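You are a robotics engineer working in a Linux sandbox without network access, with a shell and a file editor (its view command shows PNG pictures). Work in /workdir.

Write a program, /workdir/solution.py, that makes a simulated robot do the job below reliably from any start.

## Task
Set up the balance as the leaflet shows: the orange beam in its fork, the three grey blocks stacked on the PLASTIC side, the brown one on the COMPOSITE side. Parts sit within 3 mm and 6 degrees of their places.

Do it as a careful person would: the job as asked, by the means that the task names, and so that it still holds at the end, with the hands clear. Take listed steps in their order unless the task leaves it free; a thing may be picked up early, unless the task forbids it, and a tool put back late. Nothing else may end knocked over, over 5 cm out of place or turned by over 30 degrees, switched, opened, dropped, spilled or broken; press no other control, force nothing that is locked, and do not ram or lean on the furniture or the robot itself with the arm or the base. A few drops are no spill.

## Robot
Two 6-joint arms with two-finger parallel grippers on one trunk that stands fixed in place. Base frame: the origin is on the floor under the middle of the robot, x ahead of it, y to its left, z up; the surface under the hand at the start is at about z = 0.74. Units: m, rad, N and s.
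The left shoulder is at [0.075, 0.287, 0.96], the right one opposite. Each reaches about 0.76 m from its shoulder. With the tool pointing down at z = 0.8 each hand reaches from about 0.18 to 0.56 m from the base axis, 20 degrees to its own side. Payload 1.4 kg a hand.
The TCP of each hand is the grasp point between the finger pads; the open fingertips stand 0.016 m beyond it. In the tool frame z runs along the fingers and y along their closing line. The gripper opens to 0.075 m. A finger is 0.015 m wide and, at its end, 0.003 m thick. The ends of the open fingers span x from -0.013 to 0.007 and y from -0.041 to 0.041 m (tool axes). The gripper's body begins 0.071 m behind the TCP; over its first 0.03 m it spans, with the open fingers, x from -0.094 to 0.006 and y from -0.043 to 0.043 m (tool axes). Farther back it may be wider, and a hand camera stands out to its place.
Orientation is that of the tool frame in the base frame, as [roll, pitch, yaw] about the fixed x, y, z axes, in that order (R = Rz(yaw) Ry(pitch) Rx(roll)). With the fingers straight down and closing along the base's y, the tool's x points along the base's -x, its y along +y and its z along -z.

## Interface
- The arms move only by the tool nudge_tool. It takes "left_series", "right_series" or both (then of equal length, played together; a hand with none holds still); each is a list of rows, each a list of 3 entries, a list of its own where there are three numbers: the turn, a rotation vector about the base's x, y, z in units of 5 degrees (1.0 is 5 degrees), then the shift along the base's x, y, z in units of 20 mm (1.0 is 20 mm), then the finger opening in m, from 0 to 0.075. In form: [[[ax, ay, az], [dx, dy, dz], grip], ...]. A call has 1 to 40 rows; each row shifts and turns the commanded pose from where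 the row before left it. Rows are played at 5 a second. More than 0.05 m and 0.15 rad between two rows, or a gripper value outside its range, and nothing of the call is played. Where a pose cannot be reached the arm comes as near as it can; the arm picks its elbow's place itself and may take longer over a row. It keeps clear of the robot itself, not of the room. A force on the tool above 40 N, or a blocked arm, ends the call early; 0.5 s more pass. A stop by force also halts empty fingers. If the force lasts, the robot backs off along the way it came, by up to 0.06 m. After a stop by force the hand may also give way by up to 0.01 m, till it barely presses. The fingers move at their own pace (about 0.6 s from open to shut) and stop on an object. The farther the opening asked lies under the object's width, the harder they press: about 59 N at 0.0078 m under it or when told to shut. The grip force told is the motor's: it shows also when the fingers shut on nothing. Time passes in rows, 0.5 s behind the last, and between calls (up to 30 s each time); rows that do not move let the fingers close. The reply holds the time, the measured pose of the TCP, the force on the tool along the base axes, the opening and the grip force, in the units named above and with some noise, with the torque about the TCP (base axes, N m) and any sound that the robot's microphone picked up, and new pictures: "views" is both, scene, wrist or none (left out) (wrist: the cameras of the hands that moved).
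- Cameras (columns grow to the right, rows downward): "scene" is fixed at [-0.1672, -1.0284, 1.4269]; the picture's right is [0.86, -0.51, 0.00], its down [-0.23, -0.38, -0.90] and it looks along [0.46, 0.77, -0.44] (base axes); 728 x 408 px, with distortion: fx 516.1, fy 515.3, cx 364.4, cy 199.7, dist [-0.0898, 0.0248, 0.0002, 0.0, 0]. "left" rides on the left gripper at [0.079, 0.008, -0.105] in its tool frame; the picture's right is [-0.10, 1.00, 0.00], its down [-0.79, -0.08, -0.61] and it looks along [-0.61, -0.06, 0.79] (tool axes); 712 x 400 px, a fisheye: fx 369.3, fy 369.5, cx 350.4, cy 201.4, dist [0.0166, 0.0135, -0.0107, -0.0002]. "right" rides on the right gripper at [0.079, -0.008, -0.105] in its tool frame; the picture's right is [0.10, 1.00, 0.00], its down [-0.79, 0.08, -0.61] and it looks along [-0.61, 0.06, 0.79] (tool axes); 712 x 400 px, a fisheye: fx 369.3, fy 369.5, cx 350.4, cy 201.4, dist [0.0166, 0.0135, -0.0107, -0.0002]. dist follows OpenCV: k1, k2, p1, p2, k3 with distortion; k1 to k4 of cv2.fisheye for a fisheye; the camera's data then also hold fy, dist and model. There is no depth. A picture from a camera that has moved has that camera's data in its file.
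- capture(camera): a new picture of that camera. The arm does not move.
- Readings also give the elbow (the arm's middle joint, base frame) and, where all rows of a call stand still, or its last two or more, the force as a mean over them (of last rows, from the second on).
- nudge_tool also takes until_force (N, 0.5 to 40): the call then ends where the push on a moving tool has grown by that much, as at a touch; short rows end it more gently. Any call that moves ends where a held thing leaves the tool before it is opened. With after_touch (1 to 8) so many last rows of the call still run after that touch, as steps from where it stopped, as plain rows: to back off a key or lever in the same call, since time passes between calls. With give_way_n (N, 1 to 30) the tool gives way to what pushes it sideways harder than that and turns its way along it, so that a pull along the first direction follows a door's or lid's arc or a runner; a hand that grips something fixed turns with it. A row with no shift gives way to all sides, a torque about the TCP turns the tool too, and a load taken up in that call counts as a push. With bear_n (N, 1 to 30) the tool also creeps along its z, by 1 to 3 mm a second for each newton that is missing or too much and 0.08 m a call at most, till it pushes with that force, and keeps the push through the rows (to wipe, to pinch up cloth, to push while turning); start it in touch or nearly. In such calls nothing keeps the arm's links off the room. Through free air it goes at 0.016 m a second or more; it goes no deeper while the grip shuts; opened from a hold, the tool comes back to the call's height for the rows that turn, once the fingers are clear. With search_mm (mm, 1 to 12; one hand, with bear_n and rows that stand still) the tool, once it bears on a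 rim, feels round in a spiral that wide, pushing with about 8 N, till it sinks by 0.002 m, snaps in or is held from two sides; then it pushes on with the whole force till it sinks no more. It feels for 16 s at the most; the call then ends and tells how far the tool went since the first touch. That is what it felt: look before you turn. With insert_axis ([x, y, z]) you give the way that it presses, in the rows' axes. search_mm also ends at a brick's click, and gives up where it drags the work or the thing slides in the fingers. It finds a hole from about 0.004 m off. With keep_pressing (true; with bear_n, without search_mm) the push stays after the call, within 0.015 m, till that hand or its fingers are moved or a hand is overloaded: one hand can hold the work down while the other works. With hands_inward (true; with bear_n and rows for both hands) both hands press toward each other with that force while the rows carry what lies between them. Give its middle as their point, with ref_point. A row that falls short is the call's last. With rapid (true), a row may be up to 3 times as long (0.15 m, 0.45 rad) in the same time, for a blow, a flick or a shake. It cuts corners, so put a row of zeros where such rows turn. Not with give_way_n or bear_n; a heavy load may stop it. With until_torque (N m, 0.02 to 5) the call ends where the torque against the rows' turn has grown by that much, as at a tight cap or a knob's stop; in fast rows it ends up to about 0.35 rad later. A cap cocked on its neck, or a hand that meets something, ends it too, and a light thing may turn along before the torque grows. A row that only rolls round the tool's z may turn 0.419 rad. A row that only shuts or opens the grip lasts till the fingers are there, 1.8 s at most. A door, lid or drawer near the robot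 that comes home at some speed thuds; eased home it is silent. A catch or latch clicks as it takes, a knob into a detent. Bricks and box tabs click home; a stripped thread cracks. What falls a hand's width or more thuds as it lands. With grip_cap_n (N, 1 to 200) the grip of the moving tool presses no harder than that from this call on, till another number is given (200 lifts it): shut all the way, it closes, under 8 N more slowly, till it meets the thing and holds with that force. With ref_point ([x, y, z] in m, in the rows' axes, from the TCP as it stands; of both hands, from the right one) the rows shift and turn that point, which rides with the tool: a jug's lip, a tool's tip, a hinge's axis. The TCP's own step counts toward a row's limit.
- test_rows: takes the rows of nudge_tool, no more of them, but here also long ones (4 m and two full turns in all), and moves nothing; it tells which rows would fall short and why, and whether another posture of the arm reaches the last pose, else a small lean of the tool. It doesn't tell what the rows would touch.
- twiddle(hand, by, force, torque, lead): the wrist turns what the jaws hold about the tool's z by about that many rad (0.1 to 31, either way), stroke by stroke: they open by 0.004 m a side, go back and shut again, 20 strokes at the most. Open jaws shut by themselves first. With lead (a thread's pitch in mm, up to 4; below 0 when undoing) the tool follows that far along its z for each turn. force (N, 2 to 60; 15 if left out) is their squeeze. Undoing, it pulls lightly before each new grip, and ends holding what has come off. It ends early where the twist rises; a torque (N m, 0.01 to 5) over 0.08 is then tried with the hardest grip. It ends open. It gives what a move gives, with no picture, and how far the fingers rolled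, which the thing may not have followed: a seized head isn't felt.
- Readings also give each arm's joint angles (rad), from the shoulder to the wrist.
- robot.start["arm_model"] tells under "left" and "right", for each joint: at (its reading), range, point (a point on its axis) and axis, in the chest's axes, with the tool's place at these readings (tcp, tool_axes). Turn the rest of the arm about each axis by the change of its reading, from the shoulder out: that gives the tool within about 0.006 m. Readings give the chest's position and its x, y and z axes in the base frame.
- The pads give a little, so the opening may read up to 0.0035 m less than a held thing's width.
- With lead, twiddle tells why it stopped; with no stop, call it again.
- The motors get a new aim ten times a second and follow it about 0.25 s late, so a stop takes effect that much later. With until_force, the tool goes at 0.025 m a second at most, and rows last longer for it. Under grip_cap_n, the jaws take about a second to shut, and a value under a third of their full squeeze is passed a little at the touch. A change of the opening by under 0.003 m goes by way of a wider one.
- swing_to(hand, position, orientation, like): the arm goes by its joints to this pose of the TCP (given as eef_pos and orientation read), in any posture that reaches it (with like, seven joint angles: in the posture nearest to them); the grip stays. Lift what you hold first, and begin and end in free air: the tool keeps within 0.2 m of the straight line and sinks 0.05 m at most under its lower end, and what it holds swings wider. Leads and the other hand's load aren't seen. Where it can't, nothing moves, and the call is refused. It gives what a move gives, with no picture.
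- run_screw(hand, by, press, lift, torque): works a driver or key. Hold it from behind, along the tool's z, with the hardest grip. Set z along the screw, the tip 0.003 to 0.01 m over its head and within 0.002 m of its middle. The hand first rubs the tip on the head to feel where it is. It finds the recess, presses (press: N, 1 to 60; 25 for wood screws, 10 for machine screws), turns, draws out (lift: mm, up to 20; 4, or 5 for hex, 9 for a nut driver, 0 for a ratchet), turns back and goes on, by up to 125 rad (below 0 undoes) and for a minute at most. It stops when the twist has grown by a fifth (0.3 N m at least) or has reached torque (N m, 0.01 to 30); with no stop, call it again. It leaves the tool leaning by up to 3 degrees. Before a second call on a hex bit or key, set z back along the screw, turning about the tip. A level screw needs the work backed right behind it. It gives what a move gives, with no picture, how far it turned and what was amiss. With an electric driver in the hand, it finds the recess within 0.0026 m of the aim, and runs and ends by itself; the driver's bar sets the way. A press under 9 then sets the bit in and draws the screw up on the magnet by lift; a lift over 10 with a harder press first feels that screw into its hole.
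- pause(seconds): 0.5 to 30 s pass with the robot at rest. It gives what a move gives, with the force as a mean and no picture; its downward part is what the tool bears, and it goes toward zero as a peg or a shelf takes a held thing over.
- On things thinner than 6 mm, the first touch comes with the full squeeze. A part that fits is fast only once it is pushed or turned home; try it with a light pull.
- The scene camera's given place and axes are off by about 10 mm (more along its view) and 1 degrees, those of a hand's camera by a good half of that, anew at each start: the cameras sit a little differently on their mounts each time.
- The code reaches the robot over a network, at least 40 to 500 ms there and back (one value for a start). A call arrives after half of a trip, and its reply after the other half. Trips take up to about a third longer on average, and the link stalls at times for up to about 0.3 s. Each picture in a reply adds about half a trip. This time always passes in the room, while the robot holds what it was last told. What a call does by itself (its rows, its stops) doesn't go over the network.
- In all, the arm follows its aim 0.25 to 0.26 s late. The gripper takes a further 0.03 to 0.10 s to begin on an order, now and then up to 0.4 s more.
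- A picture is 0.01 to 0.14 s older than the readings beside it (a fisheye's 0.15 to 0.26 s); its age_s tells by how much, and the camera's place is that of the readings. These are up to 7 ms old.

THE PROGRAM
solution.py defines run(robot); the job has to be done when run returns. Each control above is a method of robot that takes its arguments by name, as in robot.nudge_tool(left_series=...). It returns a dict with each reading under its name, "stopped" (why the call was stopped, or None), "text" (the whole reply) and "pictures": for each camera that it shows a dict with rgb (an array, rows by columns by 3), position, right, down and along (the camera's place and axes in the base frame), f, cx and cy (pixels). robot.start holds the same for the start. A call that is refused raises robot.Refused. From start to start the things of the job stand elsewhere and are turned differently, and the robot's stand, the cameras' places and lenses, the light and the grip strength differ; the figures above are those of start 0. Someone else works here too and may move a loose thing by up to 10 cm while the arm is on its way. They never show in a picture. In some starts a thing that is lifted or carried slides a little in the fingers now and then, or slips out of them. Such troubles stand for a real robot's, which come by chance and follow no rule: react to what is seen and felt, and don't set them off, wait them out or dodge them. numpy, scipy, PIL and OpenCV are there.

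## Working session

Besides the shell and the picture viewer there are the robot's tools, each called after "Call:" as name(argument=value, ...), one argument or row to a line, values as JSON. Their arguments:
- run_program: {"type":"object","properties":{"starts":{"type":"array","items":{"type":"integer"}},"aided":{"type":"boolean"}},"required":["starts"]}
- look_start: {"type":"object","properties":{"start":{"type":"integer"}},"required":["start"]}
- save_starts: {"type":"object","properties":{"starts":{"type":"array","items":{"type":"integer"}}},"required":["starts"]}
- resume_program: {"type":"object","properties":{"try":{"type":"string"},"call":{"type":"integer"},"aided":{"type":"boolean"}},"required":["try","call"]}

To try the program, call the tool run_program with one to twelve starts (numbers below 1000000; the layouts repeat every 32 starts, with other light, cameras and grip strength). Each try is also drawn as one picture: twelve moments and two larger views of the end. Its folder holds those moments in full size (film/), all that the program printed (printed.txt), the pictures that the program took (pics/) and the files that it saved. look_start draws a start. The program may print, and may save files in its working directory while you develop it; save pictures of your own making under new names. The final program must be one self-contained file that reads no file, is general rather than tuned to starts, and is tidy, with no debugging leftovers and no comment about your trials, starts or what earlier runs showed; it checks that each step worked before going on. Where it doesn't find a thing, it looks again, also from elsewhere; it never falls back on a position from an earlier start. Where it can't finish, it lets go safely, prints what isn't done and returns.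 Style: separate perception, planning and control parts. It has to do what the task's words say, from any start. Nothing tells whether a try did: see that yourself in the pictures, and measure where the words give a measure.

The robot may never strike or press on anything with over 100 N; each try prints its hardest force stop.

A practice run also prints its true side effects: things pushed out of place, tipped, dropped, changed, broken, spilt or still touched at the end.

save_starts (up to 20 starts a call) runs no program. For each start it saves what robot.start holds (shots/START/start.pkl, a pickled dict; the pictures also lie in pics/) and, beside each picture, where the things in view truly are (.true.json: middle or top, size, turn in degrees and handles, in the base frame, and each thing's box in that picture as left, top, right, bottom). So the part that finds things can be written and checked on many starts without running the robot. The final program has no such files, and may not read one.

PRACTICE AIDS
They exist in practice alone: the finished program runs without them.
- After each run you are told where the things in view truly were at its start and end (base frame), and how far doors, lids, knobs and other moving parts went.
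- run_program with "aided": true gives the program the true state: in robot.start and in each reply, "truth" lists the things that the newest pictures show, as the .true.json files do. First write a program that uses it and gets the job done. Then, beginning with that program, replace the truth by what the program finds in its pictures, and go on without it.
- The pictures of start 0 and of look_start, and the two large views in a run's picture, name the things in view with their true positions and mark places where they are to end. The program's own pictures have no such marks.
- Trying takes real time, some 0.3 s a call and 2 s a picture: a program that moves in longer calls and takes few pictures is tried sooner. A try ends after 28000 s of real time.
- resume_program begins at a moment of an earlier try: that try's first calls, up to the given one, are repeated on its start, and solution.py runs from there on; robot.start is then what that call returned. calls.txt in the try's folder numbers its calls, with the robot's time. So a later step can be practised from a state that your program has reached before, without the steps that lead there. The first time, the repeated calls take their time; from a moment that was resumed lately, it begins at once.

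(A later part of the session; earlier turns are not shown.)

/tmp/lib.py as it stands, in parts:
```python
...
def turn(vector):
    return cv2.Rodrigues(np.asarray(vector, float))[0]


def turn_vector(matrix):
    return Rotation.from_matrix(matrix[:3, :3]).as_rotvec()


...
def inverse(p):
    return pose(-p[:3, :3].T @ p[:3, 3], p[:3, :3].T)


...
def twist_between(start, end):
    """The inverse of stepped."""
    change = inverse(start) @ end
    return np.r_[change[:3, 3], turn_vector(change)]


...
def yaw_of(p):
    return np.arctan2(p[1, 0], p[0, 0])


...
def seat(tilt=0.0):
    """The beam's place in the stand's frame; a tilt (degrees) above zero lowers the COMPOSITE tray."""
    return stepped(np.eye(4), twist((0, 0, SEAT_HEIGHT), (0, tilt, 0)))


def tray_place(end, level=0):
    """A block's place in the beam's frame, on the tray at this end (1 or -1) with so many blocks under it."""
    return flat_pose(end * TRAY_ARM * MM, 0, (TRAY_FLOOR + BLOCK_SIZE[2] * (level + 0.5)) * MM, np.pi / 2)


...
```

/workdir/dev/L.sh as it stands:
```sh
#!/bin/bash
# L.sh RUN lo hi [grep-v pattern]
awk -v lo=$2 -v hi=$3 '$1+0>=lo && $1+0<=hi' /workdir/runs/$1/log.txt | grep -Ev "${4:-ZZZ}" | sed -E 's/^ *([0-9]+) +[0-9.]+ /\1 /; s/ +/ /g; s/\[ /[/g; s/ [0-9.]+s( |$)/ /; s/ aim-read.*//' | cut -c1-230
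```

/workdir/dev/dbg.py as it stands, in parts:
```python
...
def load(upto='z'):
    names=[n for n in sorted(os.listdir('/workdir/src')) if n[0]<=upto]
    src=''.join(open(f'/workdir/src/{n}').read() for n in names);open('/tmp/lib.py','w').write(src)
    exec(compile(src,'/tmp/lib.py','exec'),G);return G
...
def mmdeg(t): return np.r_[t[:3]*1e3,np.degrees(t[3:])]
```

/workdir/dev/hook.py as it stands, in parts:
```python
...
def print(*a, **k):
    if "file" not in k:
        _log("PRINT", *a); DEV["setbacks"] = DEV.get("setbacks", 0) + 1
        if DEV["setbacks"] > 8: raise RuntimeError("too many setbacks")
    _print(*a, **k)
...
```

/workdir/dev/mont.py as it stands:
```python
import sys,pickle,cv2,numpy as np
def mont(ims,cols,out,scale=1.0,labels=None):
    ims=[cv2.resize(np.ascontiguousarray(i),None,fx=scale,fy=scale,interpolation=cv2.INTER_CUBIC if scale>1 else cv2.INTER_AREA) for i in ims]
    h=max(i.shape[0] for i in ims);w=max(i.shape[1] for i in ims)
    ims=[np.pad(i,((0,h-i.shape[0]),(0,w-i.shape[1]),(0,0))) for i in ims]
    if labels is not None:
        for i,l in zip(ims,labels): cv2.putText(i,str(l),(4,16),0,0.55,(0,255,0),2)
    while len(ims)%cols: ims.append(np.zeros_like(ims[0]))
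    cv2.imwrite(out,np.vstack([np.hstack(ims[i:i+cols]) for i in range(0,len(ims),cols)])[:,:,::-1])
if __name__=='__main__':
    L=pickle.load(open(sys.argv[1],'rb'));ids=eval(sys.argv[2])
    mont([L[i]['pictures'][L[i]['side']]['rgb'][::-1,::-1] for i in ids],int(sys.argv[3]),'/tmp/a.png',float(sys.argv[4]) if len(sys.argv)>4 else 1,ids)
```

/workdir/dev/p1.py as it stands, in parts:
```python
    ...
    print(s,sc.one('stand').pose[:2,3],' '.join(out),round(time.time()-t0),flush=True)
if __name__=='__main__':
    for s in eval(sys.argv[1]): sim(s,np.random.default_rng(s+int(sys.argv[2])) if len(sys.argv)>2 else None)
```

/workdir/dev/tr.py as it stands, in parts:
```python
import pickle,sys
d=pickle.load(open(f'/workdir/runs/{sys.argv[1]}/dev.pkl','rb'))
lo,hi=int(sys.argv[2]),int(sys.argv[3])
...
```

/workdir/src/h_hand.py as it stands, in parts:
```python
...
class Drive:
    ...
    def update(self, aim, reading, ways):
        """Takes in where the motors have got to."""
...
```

Call:
run_program(
  starts=[0,1,2,3,5,10,13,24],
  aided=true,
)

```text
start 0: the program ran to its end; ended at 357 s after 166 calls; force stops 0; side effects: none; picture: runs/017_start0/film.png
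truly, at the start (base frame, m): orange beam middle [0.529, 0.431, 0.781], turned -164.0 degrees; plastic block middle [0.392, 0.015, 0.75], turned 25.0 degrees; plastic block middle [0.405, -0.225, 0.75], turned -157.0 degrees; plastic block middle [0.386, 0.178, 0.75], turned -74.0 degrees; composite block middle [0.431, -0.35, 0.75], turned 138.0 degrees; balance leaflet middle [0.646, -0.245, 0.873], turned -90.0 degrees; balance stand middle [0.527, 0.14, 0.796], turned -90.0 degrees
truly, at the end (base frame, m): orange beam middle [0.527, 0.14, 0.807], turned 89.0 degrees; plastic block middle [0.527, 0.265, 0.802], turned 89.0 degrees; plastic block middle [0.528, 0.264, 0.822], turned -91.0 degrees; plastic block middle [0.528, 0.266, 0.782], turned -91.0 degrees; composite block middle [0.526, 0.015, 0.778], turned -90.0 degrees; vice jaw middle [0.132, -0.63, 0.95], slid to -0.0 (shut 0.0, open 0.08); vice screw bar middle [0.058, -0.63, 0.926], turned to -0.0 degrees (shut 0.0, open 200.0); balance stand middle [0.527, 0.14, 0.796], turned -90.0 degrees; balance leaflet middle [0.646, -0.245, 0.873], turned -90.0 degrees
truly, parts that move: vice jaw slides from 0 (shut) to 80 (open) mm: -0 at the start, -0 to -0 on the way, -0 at the end; vice screw bar turns from 0 (shut) to 200 (open) degrees: -0 at the start, -0 to -0 on the way, -0 at the end
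calls 166 time 357.0 placed 5

start 1: the program ran to its end; ended at 516 s after 215 calls; force stops 0; side effects: none; picture: runs/017_start1/film.png
truly, at the start (base frame, m): orange beam middle [0.681, 0.388, 0.781], turned -50.0 degrees; plastic block middle [0.493, -0.167, 0.75], turned 158.0 degrees; plastic block middle [0.557, -0.442, 0.75], turned -75.0 degrees; plastic block middle [0.489, -0.059, 0.75], turned 70.0 degrees; composite block middle [0.497, -0.286, 0.75], turned -127.0 degrees; balance stand middle [0.627, 0.04, 0.796], turned -90.0 degrees; balance leaflet middle [0.736, -0.348, 0.873], turned -89.0 degrees
truly, at the end (base frame, m): orange beam middle [0.628, 0.04, 0.807], turned -90.0 degrees; plastic block middle [0.628, 0.165, 0.802], turned 91.0 degrees; plastic block middle [0.629, 0.163, 0.822], turned -90.0 degrees; plastic block middle [0.628, 0.165, 0.782], turned 90.0 degrees; composite block middle [0.628, -0.084, 0.778], turned -90.0 degrees; vice jaw middle [0.232, -0.73, 0.95], slid to -0.0 (shut 0.0, open 0.08)
truly, parts that move: vice jaw slides from 0 (shut) to 80 (open) mm: -0 at the start, -0 to -0 on the way, -0 at the end; vice screw bar turns from 0 (shut) to 200 (open) degrees: -0 at the start, -0 to -0 on the way, -0 at the end
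Setback: the right camera does not show the brown where it should be.
calls 215 time 515.5 placed 5

start 2: the program ran to its end; ended at 388 s after 174 calls; force stops 0; side effects: none; picture: runs/017_start2/film.png
truly, at the start (base frame, m): orange beam middle [0.641, 0.389, 0.781], turned 127.0 degrees; plastic block middle [0.439, -0.108, 0.75], turned 102.0 degrees; plastic block middle [0.495, -0.351, 0.75], turned 34.0 degrees; plastic block middle [0.44, 0.038, 0.75], turned -117.0 degrees; composite block middle [0.45, -0.211, 0.75], turned -88.0 degrees; balance stand middle [0.577, -0.01, 0.796], turned -90.0 degrees
truly, at the end (base frame, m): orange beam middle [0.578, -0.01, 0.807], turned 90.0 degrees; plastic block middle [0.579, 0.115, 0.802], turned 90.0 degrees; plastic block middle [0.579, 0.114, 0.822], turned 89.0 degrees; plastic block middle [0.579, 0.116, 0.782], turned -90.0 degrees; composite block middle [0.577, -0.134, 0.778], turned -90.0 degrees; balance leaflet middle [0.696, -0.395, 0.873], turned -90.0 degrees
truly, parts that move: vice jaw slides from 0 (shut) to 80 (open) mm: -0 at the start, -0 to -0 on the way, -0 at the end; vice screw bar turns from 0 (shut) to 200 (open) degrees: -0 at the start, -0 to -0 on the way, -0 at the end
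calls 174 time 387.5 placed 5

start 3: the program ran to its end; ended at 505 s after 210 calls; force stops 0; side effects: none; picture: runs/017_start3/film.png
truly, at the start (base frame, m): orange beam middle [0.475, 0.303, 0.781], turned -47.0 degrees; plastic block middle [0.426, -0.354, 0.75], turned 169.0 degrees; plastic block middle [0.327, -0.203, 0.75], turned 133.0 degrees; plastic block middle [0.314, 0.025, 0.75], turned -107.0 degrees; composite block middle [0.373, -0.553, 0.75], turned 81.0 degrees; balance stand middle [0.477, -0.06, 0.796], turned -90.0 degrees; balance leaflet middle [0.596, -0.445, 0.873], turned -90.0 degrees
truly, at the end (base frame, m): orange beam middle [0.478, -0.061, 0.807], turned -90.0 degrees; plastic block middle [0.476, 0.064, 0.779], turned 90.0 degrees; plastic block middle [0.477, 0.065, 0.819], turned 91.0 degrees; plastic block middle [0.475, 0.064, 0.799], turned -88.0 degrees; composite block middle [0.478, -0.186, 0.781], turned 90.0 degrees; balance leaflet middle [0.596, -0.445, 0.873], turned -90.0 degrees
truly, parts that move: vice jaw slides from 0 (shut) to 80 (open) mm: -0 at the start, -0 to -0 on the way, -0 at the end
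calls 210 time 505.3 placed 5

start 5: the program ran to its end; ended at 404 s after 174 calls; force stops 0; side effects: none; picture: runs/017_start5/film.png
truly, at the start (base frame, m): orange beam middle [0.543, 0.328, 0.781], turned 179.0 degrees; plastic block middle [0.33, -0.175, 0.75], turned 2.0 degrees; plastic block middle [0.386, -0.512, 0.75], turned 162.0 degrees; plastic block middle [0.32, -0.06, 0.75], turned -178.0 degrees; composite block middle [0.427, -0.301, 0.75], turned 14.0 degrees; balance stand middle [0.477, -0.06, 0.796], turned -90.0 degrees; balance leaflet middle [0.596, -0.445, 0.873], turned -90.0 degrees
truly, at the end (base frame, m): orange beam middle [0.477, -0.06, 0.807], turned 90.0 degrees; plastic block middle [0.477, 0.065, 0.802], turned 89.0 degrees; plastic block middle [0.477, 0.065, 0.822], turned -91.0 degrees; plastic block middle [0.476, 0.067, 0.782], turned -90.0 degrees; composite block middle [0.477, -0.185, 0.778], turned 90.0 degrees; balance leaflet middle [0.596, -0.445, 0.873], turned -90.0 degrees
calls 174 time 404.2 placed 5

start 10: the program ran to its end; ended at 575 s after 289 calls; force stops 0; side effects: none; picture: runs/017_start10/film.png
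truly, at the start (base frame, m): orange beam middle [0.543, 0.472, 0.781], turned -66.0 degrees; plastic block middle [0.501, -0.165, 0.75], turned 126.0 degrees; plastic block middle [0.53, -0.275, 0.75], turned -131.0 degrees; plastic block middle [0.492, 0.134, 0.75], turned 80.0 degrees; composite block middle [0.499, 0.013, 0.75], turned -64.0 degrees; balance stand middle [0.627, 0.09, 0.796], turned -90.0 degrees
truly, at the end (base frame, m): orange beam middle [0.627, 0.09, 0.807], turned -90.0 degrees; plastic block middle [0.627, 0.216, 0.802], turned 90.0 degrees; plastic block middle [0.628, 0.215, 0.822], turned -90.0 degrees; plastic block middle [0.628, 0.217, 0.782], turned 90.0 degrees; composite block middle [0.626, -0.035, 0.778], turned -90.0 degrees; vice jaw middle [0.233, -0.68, 0.95], slid to -0.0 (shut 0.0, open 0.08); vice screw bar middle [0.158, -0.68, 0.926], turned to -0.0 degrees (shut 0.0, open 200.0)
truly, parts that move: vice jaw slides from 0 (shut) to 80 (open) mm: -0 at the start, -0 to -0 on the way, -0 at the end; vice screw bar turns from 0 (shut) to 200 (open) degrees: -0 at the start, -0 to -0 on the way, -0 at the end
calls 289 time 574.6 placed 5

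start 13: the program ran to its end; ended at 488 s after 216 calls; force stops 0; side effects: none; picture: runs/017_start13/film.png
truly, at the start (base frame, m): orange beam middle [0.462, 0.349, 0.781], turned 170.0 degrees; plastic block middle [0.34, -0.147, 0.75], turned -142.0 degrees; plastic block middle [0.34, -0.409, 0.75], turned -65.0 degrees; plastic block middle [0.31, 0.151, 0.75], turned -165.0 degrees; composite block middle [0.34, -0.279, 0.75], turned 110.0 degrees; balance stand middle [0.477, 0.04, 0.796], turned -90.0 degrees; balance leaflet middle [0.571, -0.348, 0.873], turned -89.0 degrees
truly, at the end (base frame, m): orange beam middle [0.477, 0.04, 0.807], turned 90.0 degrees; plastic block middle [0.478, 0.166, 0.802], turned -90.0 degrees; plastic block middle [0.477, 0.166, 0.822], turned -90.0 degrees; plastic block middle [0.477, 0.166, 0.782], turned -90.0 degrees; composite block middle [0.477, -0.085, 0.778], turned 90.0 degrees; balance leaflet middle [0.571, -0.348, 0.873], turned -89.0 degrees; vice jaw middle [0.082, -0.73, 0.95], slid to -0.0 (shut 0.0, open 0.08); vice screw bar middle [0.008, -0.73, 0.926], turned to -0.0 degrees (shut 0.0, open 200.0)
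truly, parts that move: vice jaw slides from 0 (shut) to 80 (open) mm: -0 at the start, -0 to -0 on the way, -0 at the end; vice screw bar turns from 0 (shut) to 200 (open) degrees: -0 at the start, -0 to -0 on the way, -0 at the end
calls 216 time 488.0 placed 5

start 24: the program ran to its end; ended at 531 s after 236 calls; force stops 0; side effects: none; picture: runs/017_start24/film.png
truly, at the start (base frame, m): orange beam middle [0.517, 0.421, 0.781], turned 122.0 degrees; plastic block middle [0.461, -0.151, 0.75], turned 34.0 degrees; plastic block middle [0.486, -0.46, 0.75], turned 102.0 degrees; plastic block middle [0.436, 0.04, 0.75], turned 133.0 degrees; composite block middle [0.415, -0.284, 0.75], turned -12.0 degrees; balance stand middle [0.577, 0.04, 0.796], turned -90.0 degrees; balance leaflet middle [0.696, -0.345, 0.873], turned -90.0 degrees
truly, at the end (base frame, m): orange beam middle [0.577, 0.039, 0.807], turned 90.0 degrees; plastic block middle [0.577, 0.165, 0.799], turned 91.0 degrees; plastic block middle [0.577, 0.163, 0.819], turned 90.0 degrees; plastic block middle [0.577, 0.165, 0.779], turned 90.0 degrees; composite block middle [0.577, -0.086, 0.781], turned -90.0 degrees; vice jaw middle [0.182, -0.73, 0.95], slid to -0.0 (shut 0.0, open 0.08); vice screw bar middle [0.108, -0.73, 0.926], turned to -0.0 degrees (shut 0.0, open 200.0); balance leaflet middle [0.696, -0.345, 0.873], turned -90.0 degrees
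truly, parts that move: vice jaw slides from 0 (shut) to 80 (open) mm: -0 at the start, -0 to -0 on the way, -0 at the end; vice screw bar turns from 0 (shut) to 200 (open) degrees: -0 at the start, -0 to -0 on the way, -0 at the end
Setback: the left arm was stopped (stopped in row 11 (left hand): the held thing left the tool; the commanded pose is now the measured one).
Setback: the right arm was stopped (stopped in row 8 (right hand): the held thing left the tool; the commanded pose is now the measured one).
Setback: the left arm was stopped (stopped in row 9 (left hand): the held thing left the tool; the commanded pose is now the measured one).
calls 236 time 531.3 placed 5
```

View /workdir/runs/017_start0/film.png

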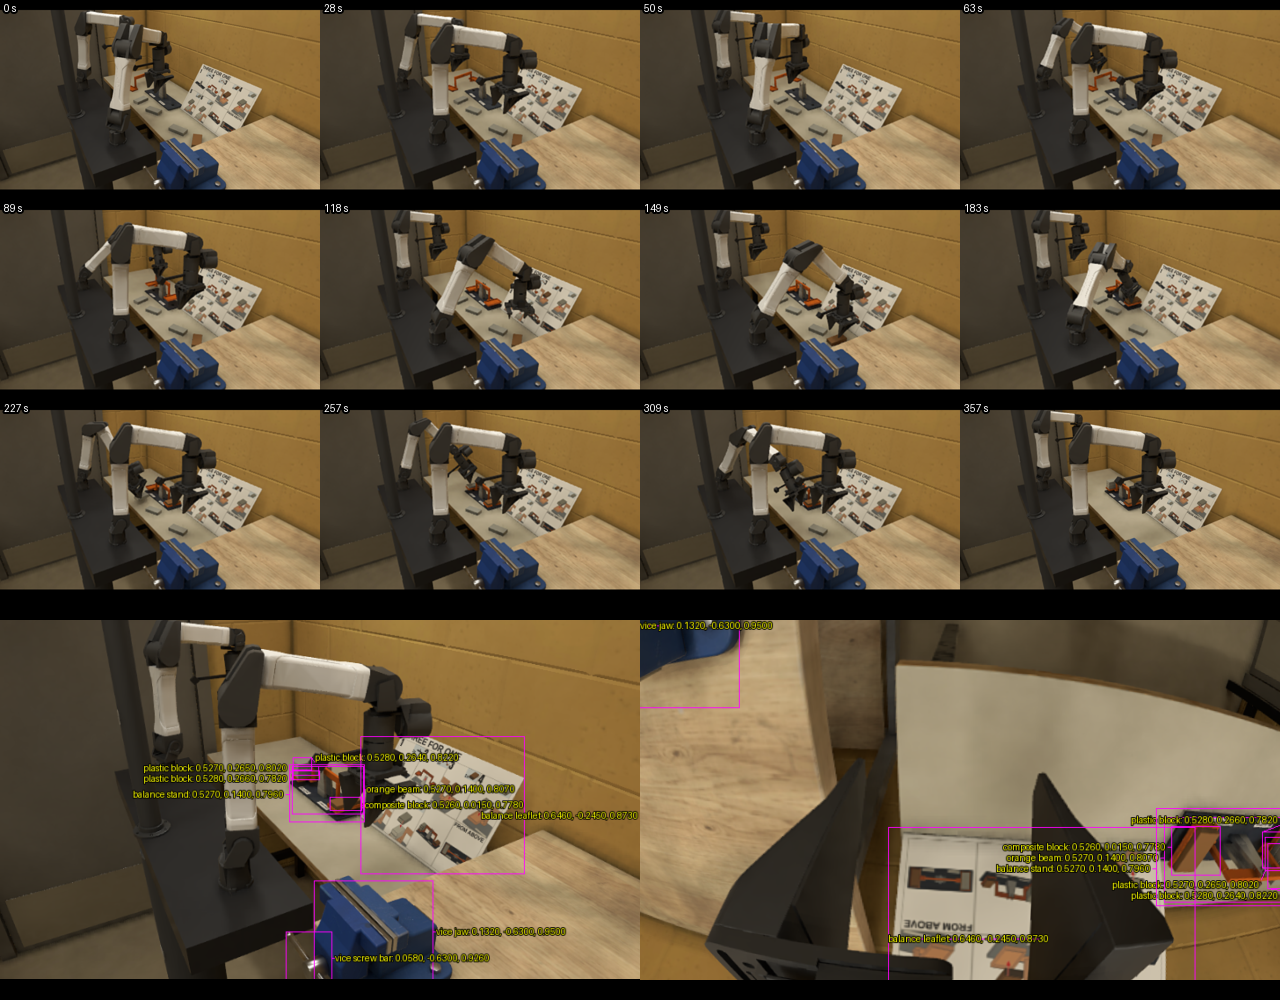

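```bash
cd /workdir && cp -r src bak/src_4 && for s in 0 1 2 3 5 10 13 24; do echo "== $s"; grep -E "PRINT|review|inspect|END" runs/017_start$s/log.txt | sed -E 's/^ *([0-9]+) +[0-9.]+ /\1 /; s/ +/ /g; s/\[ /[/g' | awk '{ if ($2=="review") {n=split($0,a,"] "); print $1,$2,$3,a[1]"]"} else print }' | cut -c1-110 | sed -E 's/review ([0-9]) [0-9]+ review [0-9] placed//' | tr '\n' ';'; echo; done
```

```text
== 0
42  be[0.1 -0.1 -0.1 0. 0.1 0. ];62  be[-0. 0.1 -0.1 -0.2 -0.1 0.2];86  be[0.6 -0.4 0.3 -0.1 3.8 -0. ];114  be[0.1 -0.4 0.3 0.1 3.8 -0.5];137  be[0.1 -0.5 0.3 0.1 3.8 -0.5];163  be[-0.1 -0.3 0.2 -0. 0.7 -0.7];163 inspect grey;165  be[0.2 -0.1 0.3 -0. 1.2 -0.4];166 END 5 be[0.2 -0.1 0.3 -0. 1.2 -0.4] gr[-0.1 -1. 0. 0. 0. -0.8] gr[-0.7 -0.3 -0.2 0. -0.1 -1. ] gr[-0.2 -1.;
== 1
42 inspect beam;44  be[0.3 1. 0.2 0.2 -0. -0.3];52 PRINT Setback: the right camera does not show the brown where it should be.;54  be[0. 0.3 0.1 -0.4 0.1 -0.1];80  be[0.4 1.1 0.2 0. 3.8 0.2];114  gr[-0.6 -0.5 -0.2 0. -0.2 -0.3];136  gr[-0.8 -0.5 0.1 0. -0. -1.2];165  gr[-1.1 -0.5 -0.1 0. -0. -0.5];184  gr[-1.1 -0.5 -0.1 0. -0. -0.5];212  gr[-1.1 -0.5 -0.1 0. -0. -0.5];212 inspect grey;214  gr[0.4 -2.1 0.1 0. 0.1 -1.3];215 END 5 gr[0.4 -2.1 0.1 0. 0.1 -1.3] be[0. 1.4 -0. -0. 0.9 -0.1] gr[0.3 -1.9 0. -0.1 0. -1.2] gr[0.2 -1.3 -0;
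== 2
43  be[0.3 0.9 0.3 -0.1 0.3 -0.1];69  be[0.5 1.1 0.2 -0. 3.8 -0. ];99  gr[-0.6 0.2 -0.1 0.1 -0.1 0.2];121  gr[-1. 0.1 -0.2 0. -0. 0. ];140  gr[-1. 0.1 -0.2 0. -0. 0. ];171  gr[-1. 0.1 -0.2 0. -0. 0. ];171 inspect grey;173  gr[0.2 -0.4 0.1 0. 0. 0.5];174 END 5 gr[0.2 -0.4 0.1 0. 0. 0.5] be[-0.4 1.1 0.2 0.1 0.7 -0.5] gr[0.1 -0.9 0.1 0. -0. 0.4] br[-1.3 -0.1 0.;
== 3
45  be[0.7 0.8 -0.1 0. 0.2 -0.1];65  be[0.7 0.8 -0.1 0. 0.2 -0.1];93  be[0.6 0.6 0.2 0. 3.8 0. ];121  be[0.4 0.8 0.2 -0.1 3.9 -0. ];140  be[0.3 1.4 0.4 -0. 3.8 0.2];169  be[0.1 0.7 0.3 -0.1 3.7 -0.2];205 inspect grey;207  be[0.2 0.6 0. 0. 0.1 0.6];207 inspect grey;209  be[0.1 0.9 -0.1 -0.1 0. 0.6];210 END 5 be[0.1 0.9 -0.1 -0.1 0. 0.6] gr[-2. -1.9 0. -0.1 0. -0.6] gr[0.3 0. -0. 0.1 -0. 0.4] br[-2.1 -0.7 0.;
== 5
54  be[0.4 -0.2 -0.1 -0. 0. 0.1];81  be[0.4 -0.3 0.3 -0. 3.8 -0. ];115  gr[-0.5 0.5 -0.2 0.1 -0.1 -0.1];142  gr[-0.9 0.3 -0.1 0. -0. -0.5];171  gr[-0.9 0.3 -0.1 0. -0. -0.5];171 inspect grey;173  gr[-0.9 0.3 -0.1 0. -0. -0.5];174 END 5 gr[-0.9 0.3 -0.1 0. -0. -0.5] be[0. 0.1 -0. 0.3 1.9 0.2] gr[-1.8 -0.8 -0. 0. 0. -1. ] br[0.7 -0.8 0.;
== 10
45  be[-0.3 0.2 0.2 -0.1 0. -0. ];73  be[0.5 0.2 0.1 0. 3.8 0. ];103  be[0.1 0. 0.2 0.1 3.8 -0.5];123 inspect brown;125  be[0.2 0.2 0.1 0.2 3.8 -0.5];156  be[-0. 0.1 0.2 0. 3.7 -0.5];175  be[-0. -0.5 -0. 0.2 3.8 -0.4];203  be[-0. -0. 0.3 0.1 1.2 -0.5];203 inspect grey;205  be[0. 0.2 0.1 0.1 1.2 -0.5];228  be[-0. 0.2 0.2 0. 1.3 -0.5];228 inspect grey;230  be[-0. 0.1 0.2 0.2 1.3 -0.5];256  be[0. 0.3 0.2 -0.1 0.8 -0.6];256 inspect grey;258  be[-0. 0.1 0.3 0.1 0.9 -0.5];286  be[0. 0.2 0.1 -0. 0.9 -0.6];286 inspect grey;288  be[-0.1 0.2 0.1 0.1 0.9 -0.5];289 END 5 be[-0.1 0.2 0.1 0.1 0.9 -0.5] gr[-0.7 0.6 -0. -0. 0. -0. ] br[-0.7 -0.8 -0. -0. -0.1 -0. ] gr[-0.4 -;
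== 13
42  be[0.3 0.2 -0.1 0. 0.2 -0.1];62  be[-0.1 0.4 0. -0.1 -0. -0.2];86  be[0.3 -0. 0.2 0. 3.8 0. ];122  be[-0.1 0. 0.2 0. 3.8 -0.3];147  be[-0.1 0. 0.3 -0.1 3.8 -0.3];166  be[-0. 0.6 -0.1 -0.1 3.8 -0.4];190 inspect grey;192  be[-0.2 0.4 0.1 -0.1 1. -0.2];213  be[-0.1 0.2 0.2 -0. 0.8 -0.3];213 inspect grey;215  be[-0.2 0.2 0.4 -0.1 1. -0.1];216 END 5 be[-0.2 0.2 0.4 -0.1 1. -0.1] gr[0.5 -0.4 0. -0. 0. -0.4] gr[0.3 1.8 0. 0. 0. -0.5] br[-1.1 -0.8 -0.;
== 24
29 PRINT Setback: the left arm was stopped (stopped in row 11 (left hand): the held thing left the tool; the c;33  0.0s];72  be[0.3 -0.4 0.2 -0.1 -0. 0.2];83 PRINT Setback: the right arm was stopped (stopped in row 8 (right hand): the held thing left the tool; the ;86  be[-0.2 -0.4 -0.1 -0.2 0.2 0.6];111  be[0.5 -0.2 0.2 -0. 3.8 -0. ];126 PRINT Setback: the left arm was stopped (stopped in row 9 (left hand): the held thing left the tool; the c;129  be[0.4 -0.7 0.7 0. 3.7 -0.2];156  be[0.3 -0.6 0.3 0. 3.9 0. ];178  gr[-0.5 0.4 -0.1 0. -0.2 0.5];201  gr[-0.5 0.4 -0.1 0. -0.2 0.5];233  gr[0.2 0.1 0.2 -0. 0.2 0.2];233 inspect grey;235  gr[0.6 1.5 0. -0. 0.1 -0.6];236 END 5 gr[0.6 1.5 0. -0. 0.1 -0.6] gr[0.3 -1.9 -0.7 -0.3 -0.9 0.5] be[-0. -0.4 0.2 0.1 -0.4 -0. ] br[-0.4 -;
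```

```bash
cd /workdir && cat > dev/rel.py <<'E'
from dbg import *
globals().update(load('i'))
np.set_printoptions(precision=1,suppress=True,linewidth=200)
def poses(st):
    tools=[h['tool'] for h in st['hands']];T=st['things']
    def P(k): 
        if k<2: return tools[k]
        n,l,p,_=T[k-2]; return l if p is None else P(p)@l
    return [(T[k][0],P(k+2),T[k][2]) for k in range(len(T))]
def inbeam(B,M):
    L=inverse(B)@M; end=np.sign(L[0,3]); lev=max(0,round((L[2,3]*1e3+68-2)/20-.5))
    R=L[:3,:3]@turn((0,0,-np.round(yaw_of(L)/(np.pi/2))*np.pi/2))
    return lev,np.r_[(L[:3,3]-tray_place(end,lev)[:3,3])*1e3*(end,1,1),np.degrees(turn_vector(R))*(1,end,1)]
if __name__=='__main__':
  rows={}
  for r in sorted(glob.glob('/workdir/runs/'+sys.argv[1])):
    d=pickle.load(open(r+'/dev.pkl','rb'));O=d['obs']
    for a,b in zip(O,O[1:]):
        A,Bq=poses(a['after']),poses(b['after'])
        if len(A)!=len(Bq): continue
        ib=[k for k,t in enumerate(A) if t[0]=='beam']
        for k,(x,y) in enumerate(zip(A,Bq)):
            if ib and x[2] in (0,1) and y[2]==ib[0]+2:
                l,m=inbeam(A[ib[0]][1],x[1]);l2,m2=inbeam(Bq[ib[0]][1],y[1])
                S=A[0][1]@seat()
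                rows.setdefault((x[0],l),[]).append(f"{r[-7:]:8s}{a['n']:4d} {a['side'][0]} held {m} after {m2[[0,1,5]]} d {(m2-m)[:2]} beam {mmdeg(twist_between(S,A[ib[0]][1]))[[1,4,5]]} {mmdeg(twist_between(S,Bq[ib[0]][1]))[[1,4,5]]}")
  for k in rows:
    if len(sys.argv)<3 or str(k[1]) in sys.argv[2]: print(k,'(outward, far, up)');print('\n'.join(rows[k]).replace('[ ','[').replace('  ',' '))
E
cd dev && python rel.py '017*'
```

```text
('brown', 0) (outward, far, up)
_start0  83 r held [0.4 0.6 0.5 -0.1 0.5 0. ] after [0.2 0. -0.3] d [-0.2 -0.6] beam [-0.2 3.4 -0. ] [-0.4 3.8 -0. ]
_start1  77 r held [-0. -0.6 0.6 -0.  0.9 -0.2] after [-0.4 -0.8 -0.2] d [-0.3 -0.2] beam [1.3 3.4 0.2] [1.1 3.8 0.2]
start10  70 r held [0.9 0.  0.5 -0.4 0.7 -0.2] after [0.5 -0.3 -0. ] d [-0.4 -0.3] beam [0.3 3.7 0. ] [0.2 3.8 0. ]
start13  83 r held [0.3 0.7 0.2 -0.3 0.2 -0.1] after [0.  0.5 -0.1] d [-0.3 -0.2] beam [0.1 3.8 -0. ] [-0.  3.8 0. ]
_start2  66 r held [0.3 -0.6 0.7 0.2 0.  0.1] after [0.4 -1. -0.1] d [0.1 -0.4] beam [1.1 3.6 -0.1] [1.1 3.8 -0. ]
start24 108 r held [0.2 0.4 0.2 -0.2 0.4 -0.1] after [0.  0.1 -0. ] d [-0.2 -0.2] beam [-0.1 3.8 -0.1] [-0.2 3.8 -0. ]
_start3  90 r held [-0.4 0.1 0.4 -0.  0.3 -0.5] after [-0.2 -0.4 -0.4] d [0.2 -0.5] beam [0.7 3.5 0. ] [0.6 3.8 0. ]
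_start5  78 r held [0.7 0.9 0.3 0.  0.1 -0.2] after [1. 0.1 0.2] d [0.3 -0.8] beam [-0.3 3.8 -0.1] [-0.3 3.8 -0. ]
('grey', 0) (outward, far, up)
_start0 111 l held [0.4 -0.  0.2 0. -0.3 0.2] after [0. -0.2 -0.4] d [-0.4 -0.2] beam [-0.2 3.9 -0.5] [-0.4 3.8 -0.5]
_start1 111 l held [-0.4 -0.5 0.3 0.4 -0.1 -0.4] after [-0.5 -0.6 -0.3] d [-0.1 -0.1] beam [1.2 3.9 0.1] [1.1 3.8 -0. ]
start10 100 l held [0.6 -0.1 0.1 0.2 -0.  0.2] after [0.1 -0.5 -0.3] d [-0.5 -0.4] beam [0.3 3.8 -0.5] [0.  3.8 -0.5]
start13 119 l held [0.6 -0.6 0.8 0. -0.3 -0.2] after [0. -0.4 -0.5] d [-0.5 0.2] beam [0.3 3.8 -0.2] [0.  3.8 -0.3]
_start2  96 l held [0.6 -1.2 1.4 0.5 -0.  0.5] after [0.2 -0.6 0.2] d [-0.4 0.6] beam [1.3 3.8 -0.9] [1.1 3.8 -1. ]
start24 153 l held [0.6 0.4 0.3 -0.2 -0.1 -0.2] after [1. -0.3 -0.1] d [0.4 -0.7] beam [-0.3 3.8 0. ] [-0.6 3.9 0. ]
_start3 118 r held [-0. -0.7 0.5 0.4 -0.4 0. ] after [0.1 -0.9 0. ] d [0.2 -0.2] beam [1.1 3.8 -0. ] [0.8 3.9 -0. ]
_start5 112 l held [0.5 -0.5 0.3 0.1 -0.4 -0.2] after [0.5 -0.5 -0.1] d [-0. 0.] beam [-0.2 3.8 -0. ] [-0.4 3.8 -0.2]
('grey', 1) (outward, far, up)
_start0 134 l held [-0.2 0.7 1.8 0.1 -0.2 0. ] after [-0.7 0.3 -0.4] d [-0.5 -0.5] beam [-0.5 3.9 -0.4] [-0.5 3.8 -0.5]
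_start1 162 l held [0.5 0.1 1.5 -0.2 -0.2 0.3] after [-0.1 -0.8 0.3] d [-0.6 -0.9] beam [1. 3.8 0.1] [0.8 3.8 0. ]
start10 153 l held [-0.5 0.7 2.4 -0.1 -0.1 0.3] after [-0.2 -0.3 0.2] d [0.3 -1. ] beam [0.1 3.8 -0.5] [0.1 3.7 -0.5]
start13 144 l held [0.7 0.3 1.1 -0.1 -0.3 0.1] after [0.5 0.5 0. ] d [-0.2 0.3] beam [0.2 3.8 -0.2] [0.  3.8 -0.3]
_start2 118 l held [0.3 0.3 2.4 -0.5 -0.4 0.2] after [-0.4 0.4 -0.4] d [-0.7 0.2] beam [1.1 3.9 -0.9] [1.  3.8 -1. ]
start24 175 l held [0.8 0.7 1.3 -0.3 -0.1 0.4] after [0.4 -0.5 0.5] d [-0.4 -1.3] beam [-0.5 3.8 0. ] [-0.7 3.9 0. ]
_start3 166 l held [0.5 -0.5 1.5 0.2 -0.4 -0.1] after [0.1 -1.5 1. ] d [-0.3 -1. ] beam [0.8 3.8 -0.1] [0.7 3.7 -0.2]
_start5 139 l held [0.2 0.6 0.7 -0.3 -0.1 -0.3] after [-0.6 -0.8 -0.5] d [-0.8 -1.5] beam [-0.4 3.9 -0. ] [-0.7 3.8 -0.2]
('grey', 2) (outward, far, up)
_start0 160 l held [-0.5 -0.1 1.1 -0.1 0.1 -0.1] after [-0.9 -0.2 -0.5] d [-0.4 -0.2] beam [-0.3 3.9 -0.5] [-0.3 0.7 -0.7]
_start1 209 l held [-1.  0.7 1.1 -0.4 -0.1 0.3] after [-1.4 -0.3 0.2] d [-0.4 -0.9] beam [1.1 3.8 0. ] [0.7 1.1 0.1]
start10 200 l held [-0.5 -0.5 2.6 -0.5 0.2 0. ] after [-0.7 -1.2 -0.2] d [-0.3 -0.6] beam [0.1 3.8 -0.4] [-0.  1.2 -0.5]
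start10 225 l held [0.6 0.2 3. 0.1 0.2 0.2] after [-0.1 0.2 -0.6] d [-0.7 0. ] beam [0.1 3.8 -0.5] [0.2 1.3 -0.5]
start10 253 l held [-0.9 -0.5 0.5 -0.3 -0.4 -0. ] after [-0.8 -0.4 -0.1] d [0.2 0. ] beam [0.1 3.8 -0.5] [0.3 0.8 -0.6]
start10 283 l held [-0. -0.2 0.6 -0.3 0.1 -0. ] after [-0. -0.3 -0.1] d [-0. -0.1] beam [0.1 3.8 -0.5] [0.2 0.9 -0.6]
start13 187 l held [-0.1 0.7 1.8 -0.4 0.4 -0.3] after [-2.4 0.5 0. ] d [-2.3 -0.2] beam [0.1 3.8 -0.2] [0.3 0.9 -0.4]
start13 210 l held [0.8 0.2 1.4 -0.1 0.1 0.1] after [0.8 -0.7 -0.1] d [-0. -0.9] beam [0.1 3.8 -0.3] [0.2 0.8 -0.3]
_start2 168 l held [0.1 0.2 1.1 -0.1 0.2 -0.2] after [-1.1 -0.8 -0.2] d [-1.2 -1. ] beam [1.1 3.8 -0.9] [0.7 0.8 -0.5]
start24 230 l held [0.1 -0.  2.3 -0.5 0. -0.2] after [-1.7 0.4 0.2] d [-1.8 0.4] beam [-0.6 3.8 -0. ] [-0.2 0.2 -0.2]
_start3 202 r held [-0.1 0.3 2.  0.1 -0.1 0.3] after [0.1 -0.2 0.7] d [0.1 -0.5] beam [1.  3.7 -0.1] [0.9 -0.3 0.6]
_start5 168 r held [0.5 0.6 1.6 0.1 -0.4 -0.3] after [-0.3 -0.5 -1. ] d [-0.7 -1. ] beam [-0.1 3.9 -0.1] [-0.2 1.2 0. ]
```

```bash
cd /workdir && dev/L.sh 017_start10 200 208 "route|move"; dev/L.sh 017_start10 228 231 "route|move"; dev/L.sh 017_start10 256 259 "route|move"; echo; dev/L.sh 017_start3 202 210 "route|move"; echo;  dev/L.sh 017_start1 44 56 "route|move"
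```

```text
200 look l [0.2 0.2 -0.2 -0. -0. -0. ] st:0.96/354 be:0.97/259 br:1.00/34 gr:0.97/120 gr:0.98/54 | beam [0.1 0.1 0.2 -0. 3.8 -0.4] load [-0.5 -0.5 2.6 -0.2 0.5 0. ] inhand [0.5 -0.1 -1.7 -0.8 -0.3 -0.6]
200 align True [-0.5 -0.5 0.8 -0.2 0.5 0. ] 
200 release left grey beam 
201 let_go 69.9 
203 look l [0.4 -0. 0.8 -0. 0.1 0.1] st:0.93/365 be:0.93/261 br:1.00/51 gr:0.99/142 gr:1.00/42 | beam [-0. -0. 0.3 0.1 1.2 -0.5]
203 review 5 placed be[-0. -0. 0.3 0.1 1.2 -0.5] gr[-0.6 0.5 -0.1 0. -0. -0. ] br[0.2 -0.8 0.1 -0.1 -0. 0.3] gr[-1.2 -0.7 -0. -0. -0.1 -0.2] gr[-0.6 -0.2 0.2 -0. 0.2 0.3] 
203 inspect grey
205 look l [0.8 -0.8 -0.9 0.1 -0.2 -0.1] st:0.95/427 be:0.98/305 gr:0.97/30 br:0.99/87 gr:0.99/89 gr:0.90/89 | beam [0. 0.2 0.1 0.1 1.2 -0.5]
205 review 4 placed be[0. 0.2 0.1 0.1 1.2 -0.5] gr[-0.8 0.6 -0. -0. -0. 0.2] br[-0.6 -0.9 -0. -0. -0.1 -0. ] gr[-2.9 -0.2 2.1 -0.3 0.3 -0.1] gr[-0.3 1.2 -0. 0. 0.1 -0.5] 
205 fetch grey block 3 on the PLASTIC tray
205 choose_pick left grey at [601.5 228. 824.7] grasp 0 turned 0 
208 look l [-0.4 0.5 0.4 -0.1 0.3 -0. ] st:0.93/269 be:0.96/250 br:1.00/77 gr:1.00/84 | beam [0.1 -0. 0.3 0.3 1.3 -0.3]
228 look l [0.7 -0.2 0.9 -0. 0.1 -0. ] st:0.95/352 be:0.97/258 br:1.00/61 gr:0.99/142 gr:1.00/32 | beam [-0. 0.2 0.2 0. 1.3 -0.5]
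228 review 5 placed be[-0. 0.2 0.2 0. 1.3 -0.5] gr[-0.8 0.6 -0. -0. -0. 0.2] br[0.3 -0.8 0.1 -0.1 -0.1 0.4] gr[0.2 -0.1 0. -0. 0.2 -0.6] gr[-1.6 -0.2 0. -0. 0. -0. ] 
228 inspect grey
230 look l [0.5 -0.5 -0.8 -0. -0.3 -0.1] st:0.94/426 be:0.98/309 gr:1.00/29 br:0.99/86 gr:0.98/142 gr:0.91/65 | beam [-0. 0.1 0.2 0.2 1.3 -0.5]
230 review 4 placed be[-0. 0.1 0.2 0.2 1.3 -0.5] gr[-0.7 0.6 -0. -0. 0. -0.1] br[-0.6 -0.9 -0. -0. -0.1 0.1] gr[-8.4 2.2 8.2 -0.3 2.8 -1.6] gr[-0.6 1.2 0.1 0. 0.1 -0.5] 
230 fetch grey block 3 on the PLASTIC tray
230 choose_pick left grey at [596. 230.3 831.2] grasp 0 turned 0 
256 look l [0.4 0.1 0.4 -0. 0. 0. ] st:0.95/372 be:0.97/262 br:1.00/52 gr:0.99/142 gr:1.00/54 | beam [0. 0.3 0.2 -0.1 0.8 -0.6]
256 review 5 placed be[0. 0.3 0.2 -0.1 0.8 -0.6] gr[-0.7 0.6 -0. -0. 0. -0.1] br[0.4 -0.8 0.1 -0.1 -0.1 0.4] gr[-0.4 -0.8 0. -0. 0.2 -0.1] gr[-0.8 0. 0.2 -0. 0.1 0.5] 
256 inspect grey
258 look l [0.1 -0.7 -0.7 -0. -0.2 -0.1] st:0.93/421 be:0.99/300 gr:1.00/28 br:0.99/87 gr:0.96/89 gr:0.93/91 | beam [-0. 0.1 0.3 0.1 0.9 -0.5]
258 review 4 placed be[-0. 0.1 0.3 0.1 0.9 -0.5] gr[-0.6 0.6 0. -0. 0. -0.1] br[-0.5 -0.9 -0. -0. -0.1 0. ] gr[3.7 -2.3 -5. -0.6 -1.7 0.1] gr[-0.6 0.8 0.1 0.1 0.1 -0.1] 
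258 fetch grey block 3 on the PLASTIC tray
258 choose_pick left grey at [608. 226. 817.2] grasp 0 turned 0 

202 look r [0.1 -0.3 0.4 0. -0.1 -0.1] st:0.98/270 be:0.99/162 gr:0.96/56 gr:0.94/119 | beam [0.3 1. 0.1 -0. 3.7 -0.1] load [0.3 -0.1 2. 0.1 -0.1 0.3] inhand [5.5 -0.2 -3.7 -0.8 -0.7 -0.2]
202 align True [0.3 -0.1 0.2 0.1 -0.1 0.3] 
202 release right grey beam 
203 let_go 56.9 
205 look r [0.8 0.2 0.5 0.1 0.2 0.1] st:0.95/261 be:0.96/210 gr:0.98/121 | beam [0.3 0.9 0.2 -0. -0.3 0.6]
205 inspect grey
207 look r [-0.9 0.6 -0.2 -0.2 0.2 0.2] be:0.99/148 gr:0.89/102 gr:0.96/139 | beam [0.2 0.6 0. 0. 0.1 0.6]
207 review 5 placed be[0.2 0.6 0. 0. 0.1 0.6] gr[-1.9 -2.1 0.3 -0.2 3.3 -1. ] gr[-0.1 -0.3 0. 0.1 -0. 0.4] br[-2.1 -0.7 0.1 0.2 -0.2 -1.1] gr[-1. 0.7 -0. 0. 0. -0.3] 
207 inspect grey
209 look r [-0. -0.2 -0.9 0.1 -0. -0. ] be:0.99/120 gr:0.84/108 gr:0.98/178 | beam [0.1 0.9 -0.1 -0.1 0. 0.6]
209 review 5 placed be[0.1 0.9 -0.1 -0.1 0. 0.6] gr[-2. -1.9 0. -0.1 0. -0.6] gr[0.3 0. -0. 0.1 -0. 0.4] br[-2.1 -0.7 0.1 0.2 -0.2 -1.1] gr[-1. 0.7 -0. 0. 0. -0.3] 
210 END 5 be[0.1 0.9 -0.1 -0.1 0. 0.6] gr[-2. -1.9 0. -0.1 0. -0.6] gr[0.3 0. -0. 0.1 -0. 0.4] br[-2.1 -0.7 0.1 0.2 -0.2 -1.1] gr[-1. 0.7 -0. 0. 0. -0.3]

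44 look l [1.7 0.4 -2.1 -0.2 0.3 -0.4] st:0.91/378 gr:0.99/83 be:0.98/352 br:1.00/186 gr:0.99/186 le:0.82/114 | beam [0.3 1. 0.2 0.2 -0. -0.3]
44 review 1 placed be[0.3 1. 0.2 0.2 -0. -0.3] 
44 fetch the brown block on the COMPOSITE tray
44 choose_pick right brown at [532.5 -309.9 750. ] grasp 0 turned 180 
48 look r [-1.7 -1. -3. -0.6 0.4 0.3] be:1.00/107 br:1.00/115 gr:1.00/67 gr:0.94/178 | beam [-0. 0.4 0.2 -0.3 0. -0.1]
51 look r [-0.1 0.4 0.4 -0.1 -0. 0.1] gr:0.97/186 gr:0.91/139 br:1.00/175 
52 look r [0. -0. -0.4 0.2 0.2 -0.1] gr:0.97/186 gr:0.94/130 br:1.00/176 
52 PRINT Setback: the right camera does not show the brown where it should be.
52 recover
54 look r [0.6 -0.1 -0.1 0. -0. -0.1] be:1.00/105 gr:1.00/71 gr:0.94/167 br:1.00/186 | beam [0. 0.3 0.1 -0.4 0.1 -0.1]
54 review 1 placed be[0. 0.3 0.1 -0.4 0.1 -0.1] 
54 fetch the brown block on the COMPOSITE tray
54 choose_pick right brown at [517.6 -379.3 750. ] grasp 0 turned 180 
```

```bash
cd /workdir && export OMP_NUM_THREADS=1 && cat dev/rp.py dev/z.py | head -70; python dev/rp.py 017_start10 "[230]" p
```

```text
"""replay helpers: R=Run('012_start2'); sc,hand,H=R.state(n,'after')"""
from dbg import *
globals().update(load())
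from PIL import Image
class FakeRobot:
    Refused=ValueError
    def __init__(s,st): s.start=st
    def capture(s,camera): return dict(pictures={camera:s.pic})
class Run:
    def __init__(s,name):
        s.dir=sorted(glob.glob(f'/workdir/runs/{name}'))[-1];d=pickle.load(open(s.dir+'/dev.pkl','rb'));s.__dict__.update(d);s.by={o['n']:o for o in s.obs}
        ns=[int(l.split()[0]) for l in open(s.dir+'/calls.txt') if 'capture' in l];fs=sorted((f for f in glob.glob(s.dir+'/pics/*.png') if '/000_' not in f),key=lambda f:int(f.split('/')[-1].split('_')[0]));s.files=dict(zip(ns,fs))
    def state(s,n,when='after'):
        o=s.by[n];S=o[when];rb=FakeRobot(s.start);job=Job(rb);H=job.hands;sc=job.scene
        rb.pic=dict(o['pic'],rgb=np.array(Image.open(s.files[n]).convert('RGB')))
        for h,d in zip(H,S['hands']):
            h.tool.local=d['tool'];h.width=d['width'];h.tool.shape=hand_shape(round(d['width']*1e3));h.camera.local=d['cam'];h.reading=d['reading'];h.aim=d['aim'];h.grip=d['grip']
            c=h.calibration;c.errors,c.covariance,c.remainder,c.begun=d['cal'][:4]
        sc.things=[Body(SHAPES[nm],loc,name=nm) for nm,loc,_,_ in S['things']];al=[h.tool for h in H]+sc.things
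        for t,(_,_,p,lost) in zip(sc.things,S['things']): t.parent=None if p is None else al[p];t.lost=lost
        if S['ground']: sc.ground=Ground(S['ground'][0]);sc.ground.box=S['ground'][1].copy()
        h=H[o['side']=='right'];s.job=job;s.view=View(rb.pic,h.camera);return sc,h
    def show(s,n,when='after',z=1.5,redo=False,plain=False,gamma=0.7):
        sc,h=s.state(n,'before' if redo else when)
        if redo: sc.observe(h)
        im=np.ascontiguousarray(overlay(s.view,[] if plain else sc.present+[h.tool],z,gamma=gamma));cv2.putText(im,str(n),(5,20),0,0.7,(255,255,0),2);return im
def sheet(ims,cols=2,out='/tmp/a.png'):
    ims=ims+[ims[0]*0]*(-len(ims)%cols);cv2.imwrite(out,np.vstack([np.hstack(ims[i:i+cols]) for i in range(0,len(ims),cols)])[...,::-1])
if __name__=='__main__':
    R=Run(sys.argv[1]);o=sys.argv[3] if len(sys.argv)>3 else ''
    ns=eval(sys.argv[2]);sheet([R.show(n,'before' if 'b' in o else 'after',z=2.5 if len(ns)==1 else 1.3 if len(ns)<7 else 0.9,redo='r' in o,plain='p' in o) for n in ns],1 if len(ns)==1 else 2 if len(ns)<7 else 3)
from rp import *
# z.py RUN n x0,y0,x1,y1 zoom [p]   (coordinates in the upright picture, z=1)
ims=[]
a=sys.argv[1:]
while a:
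    R=Run(a[0]);n=int(a[1]);x0,y0,x1,y1=eval(a[2]);z=int(a[3]);o=a[4];a=a[5:]
    im=R.show(n,z=z,plain='p' in o,redo='r' in o,gamma=0.55)[y0*z:y1*z,x0*z:x1*z];ims.append(im)
W=max(i.shape[1] for i in ims);cv2.imwrite('/tmp/a.png',np.vstack([np.pad(i,((0,4),(0,W-i.shape[1]),(0,0))) for i in ims])[...,::-1])
```

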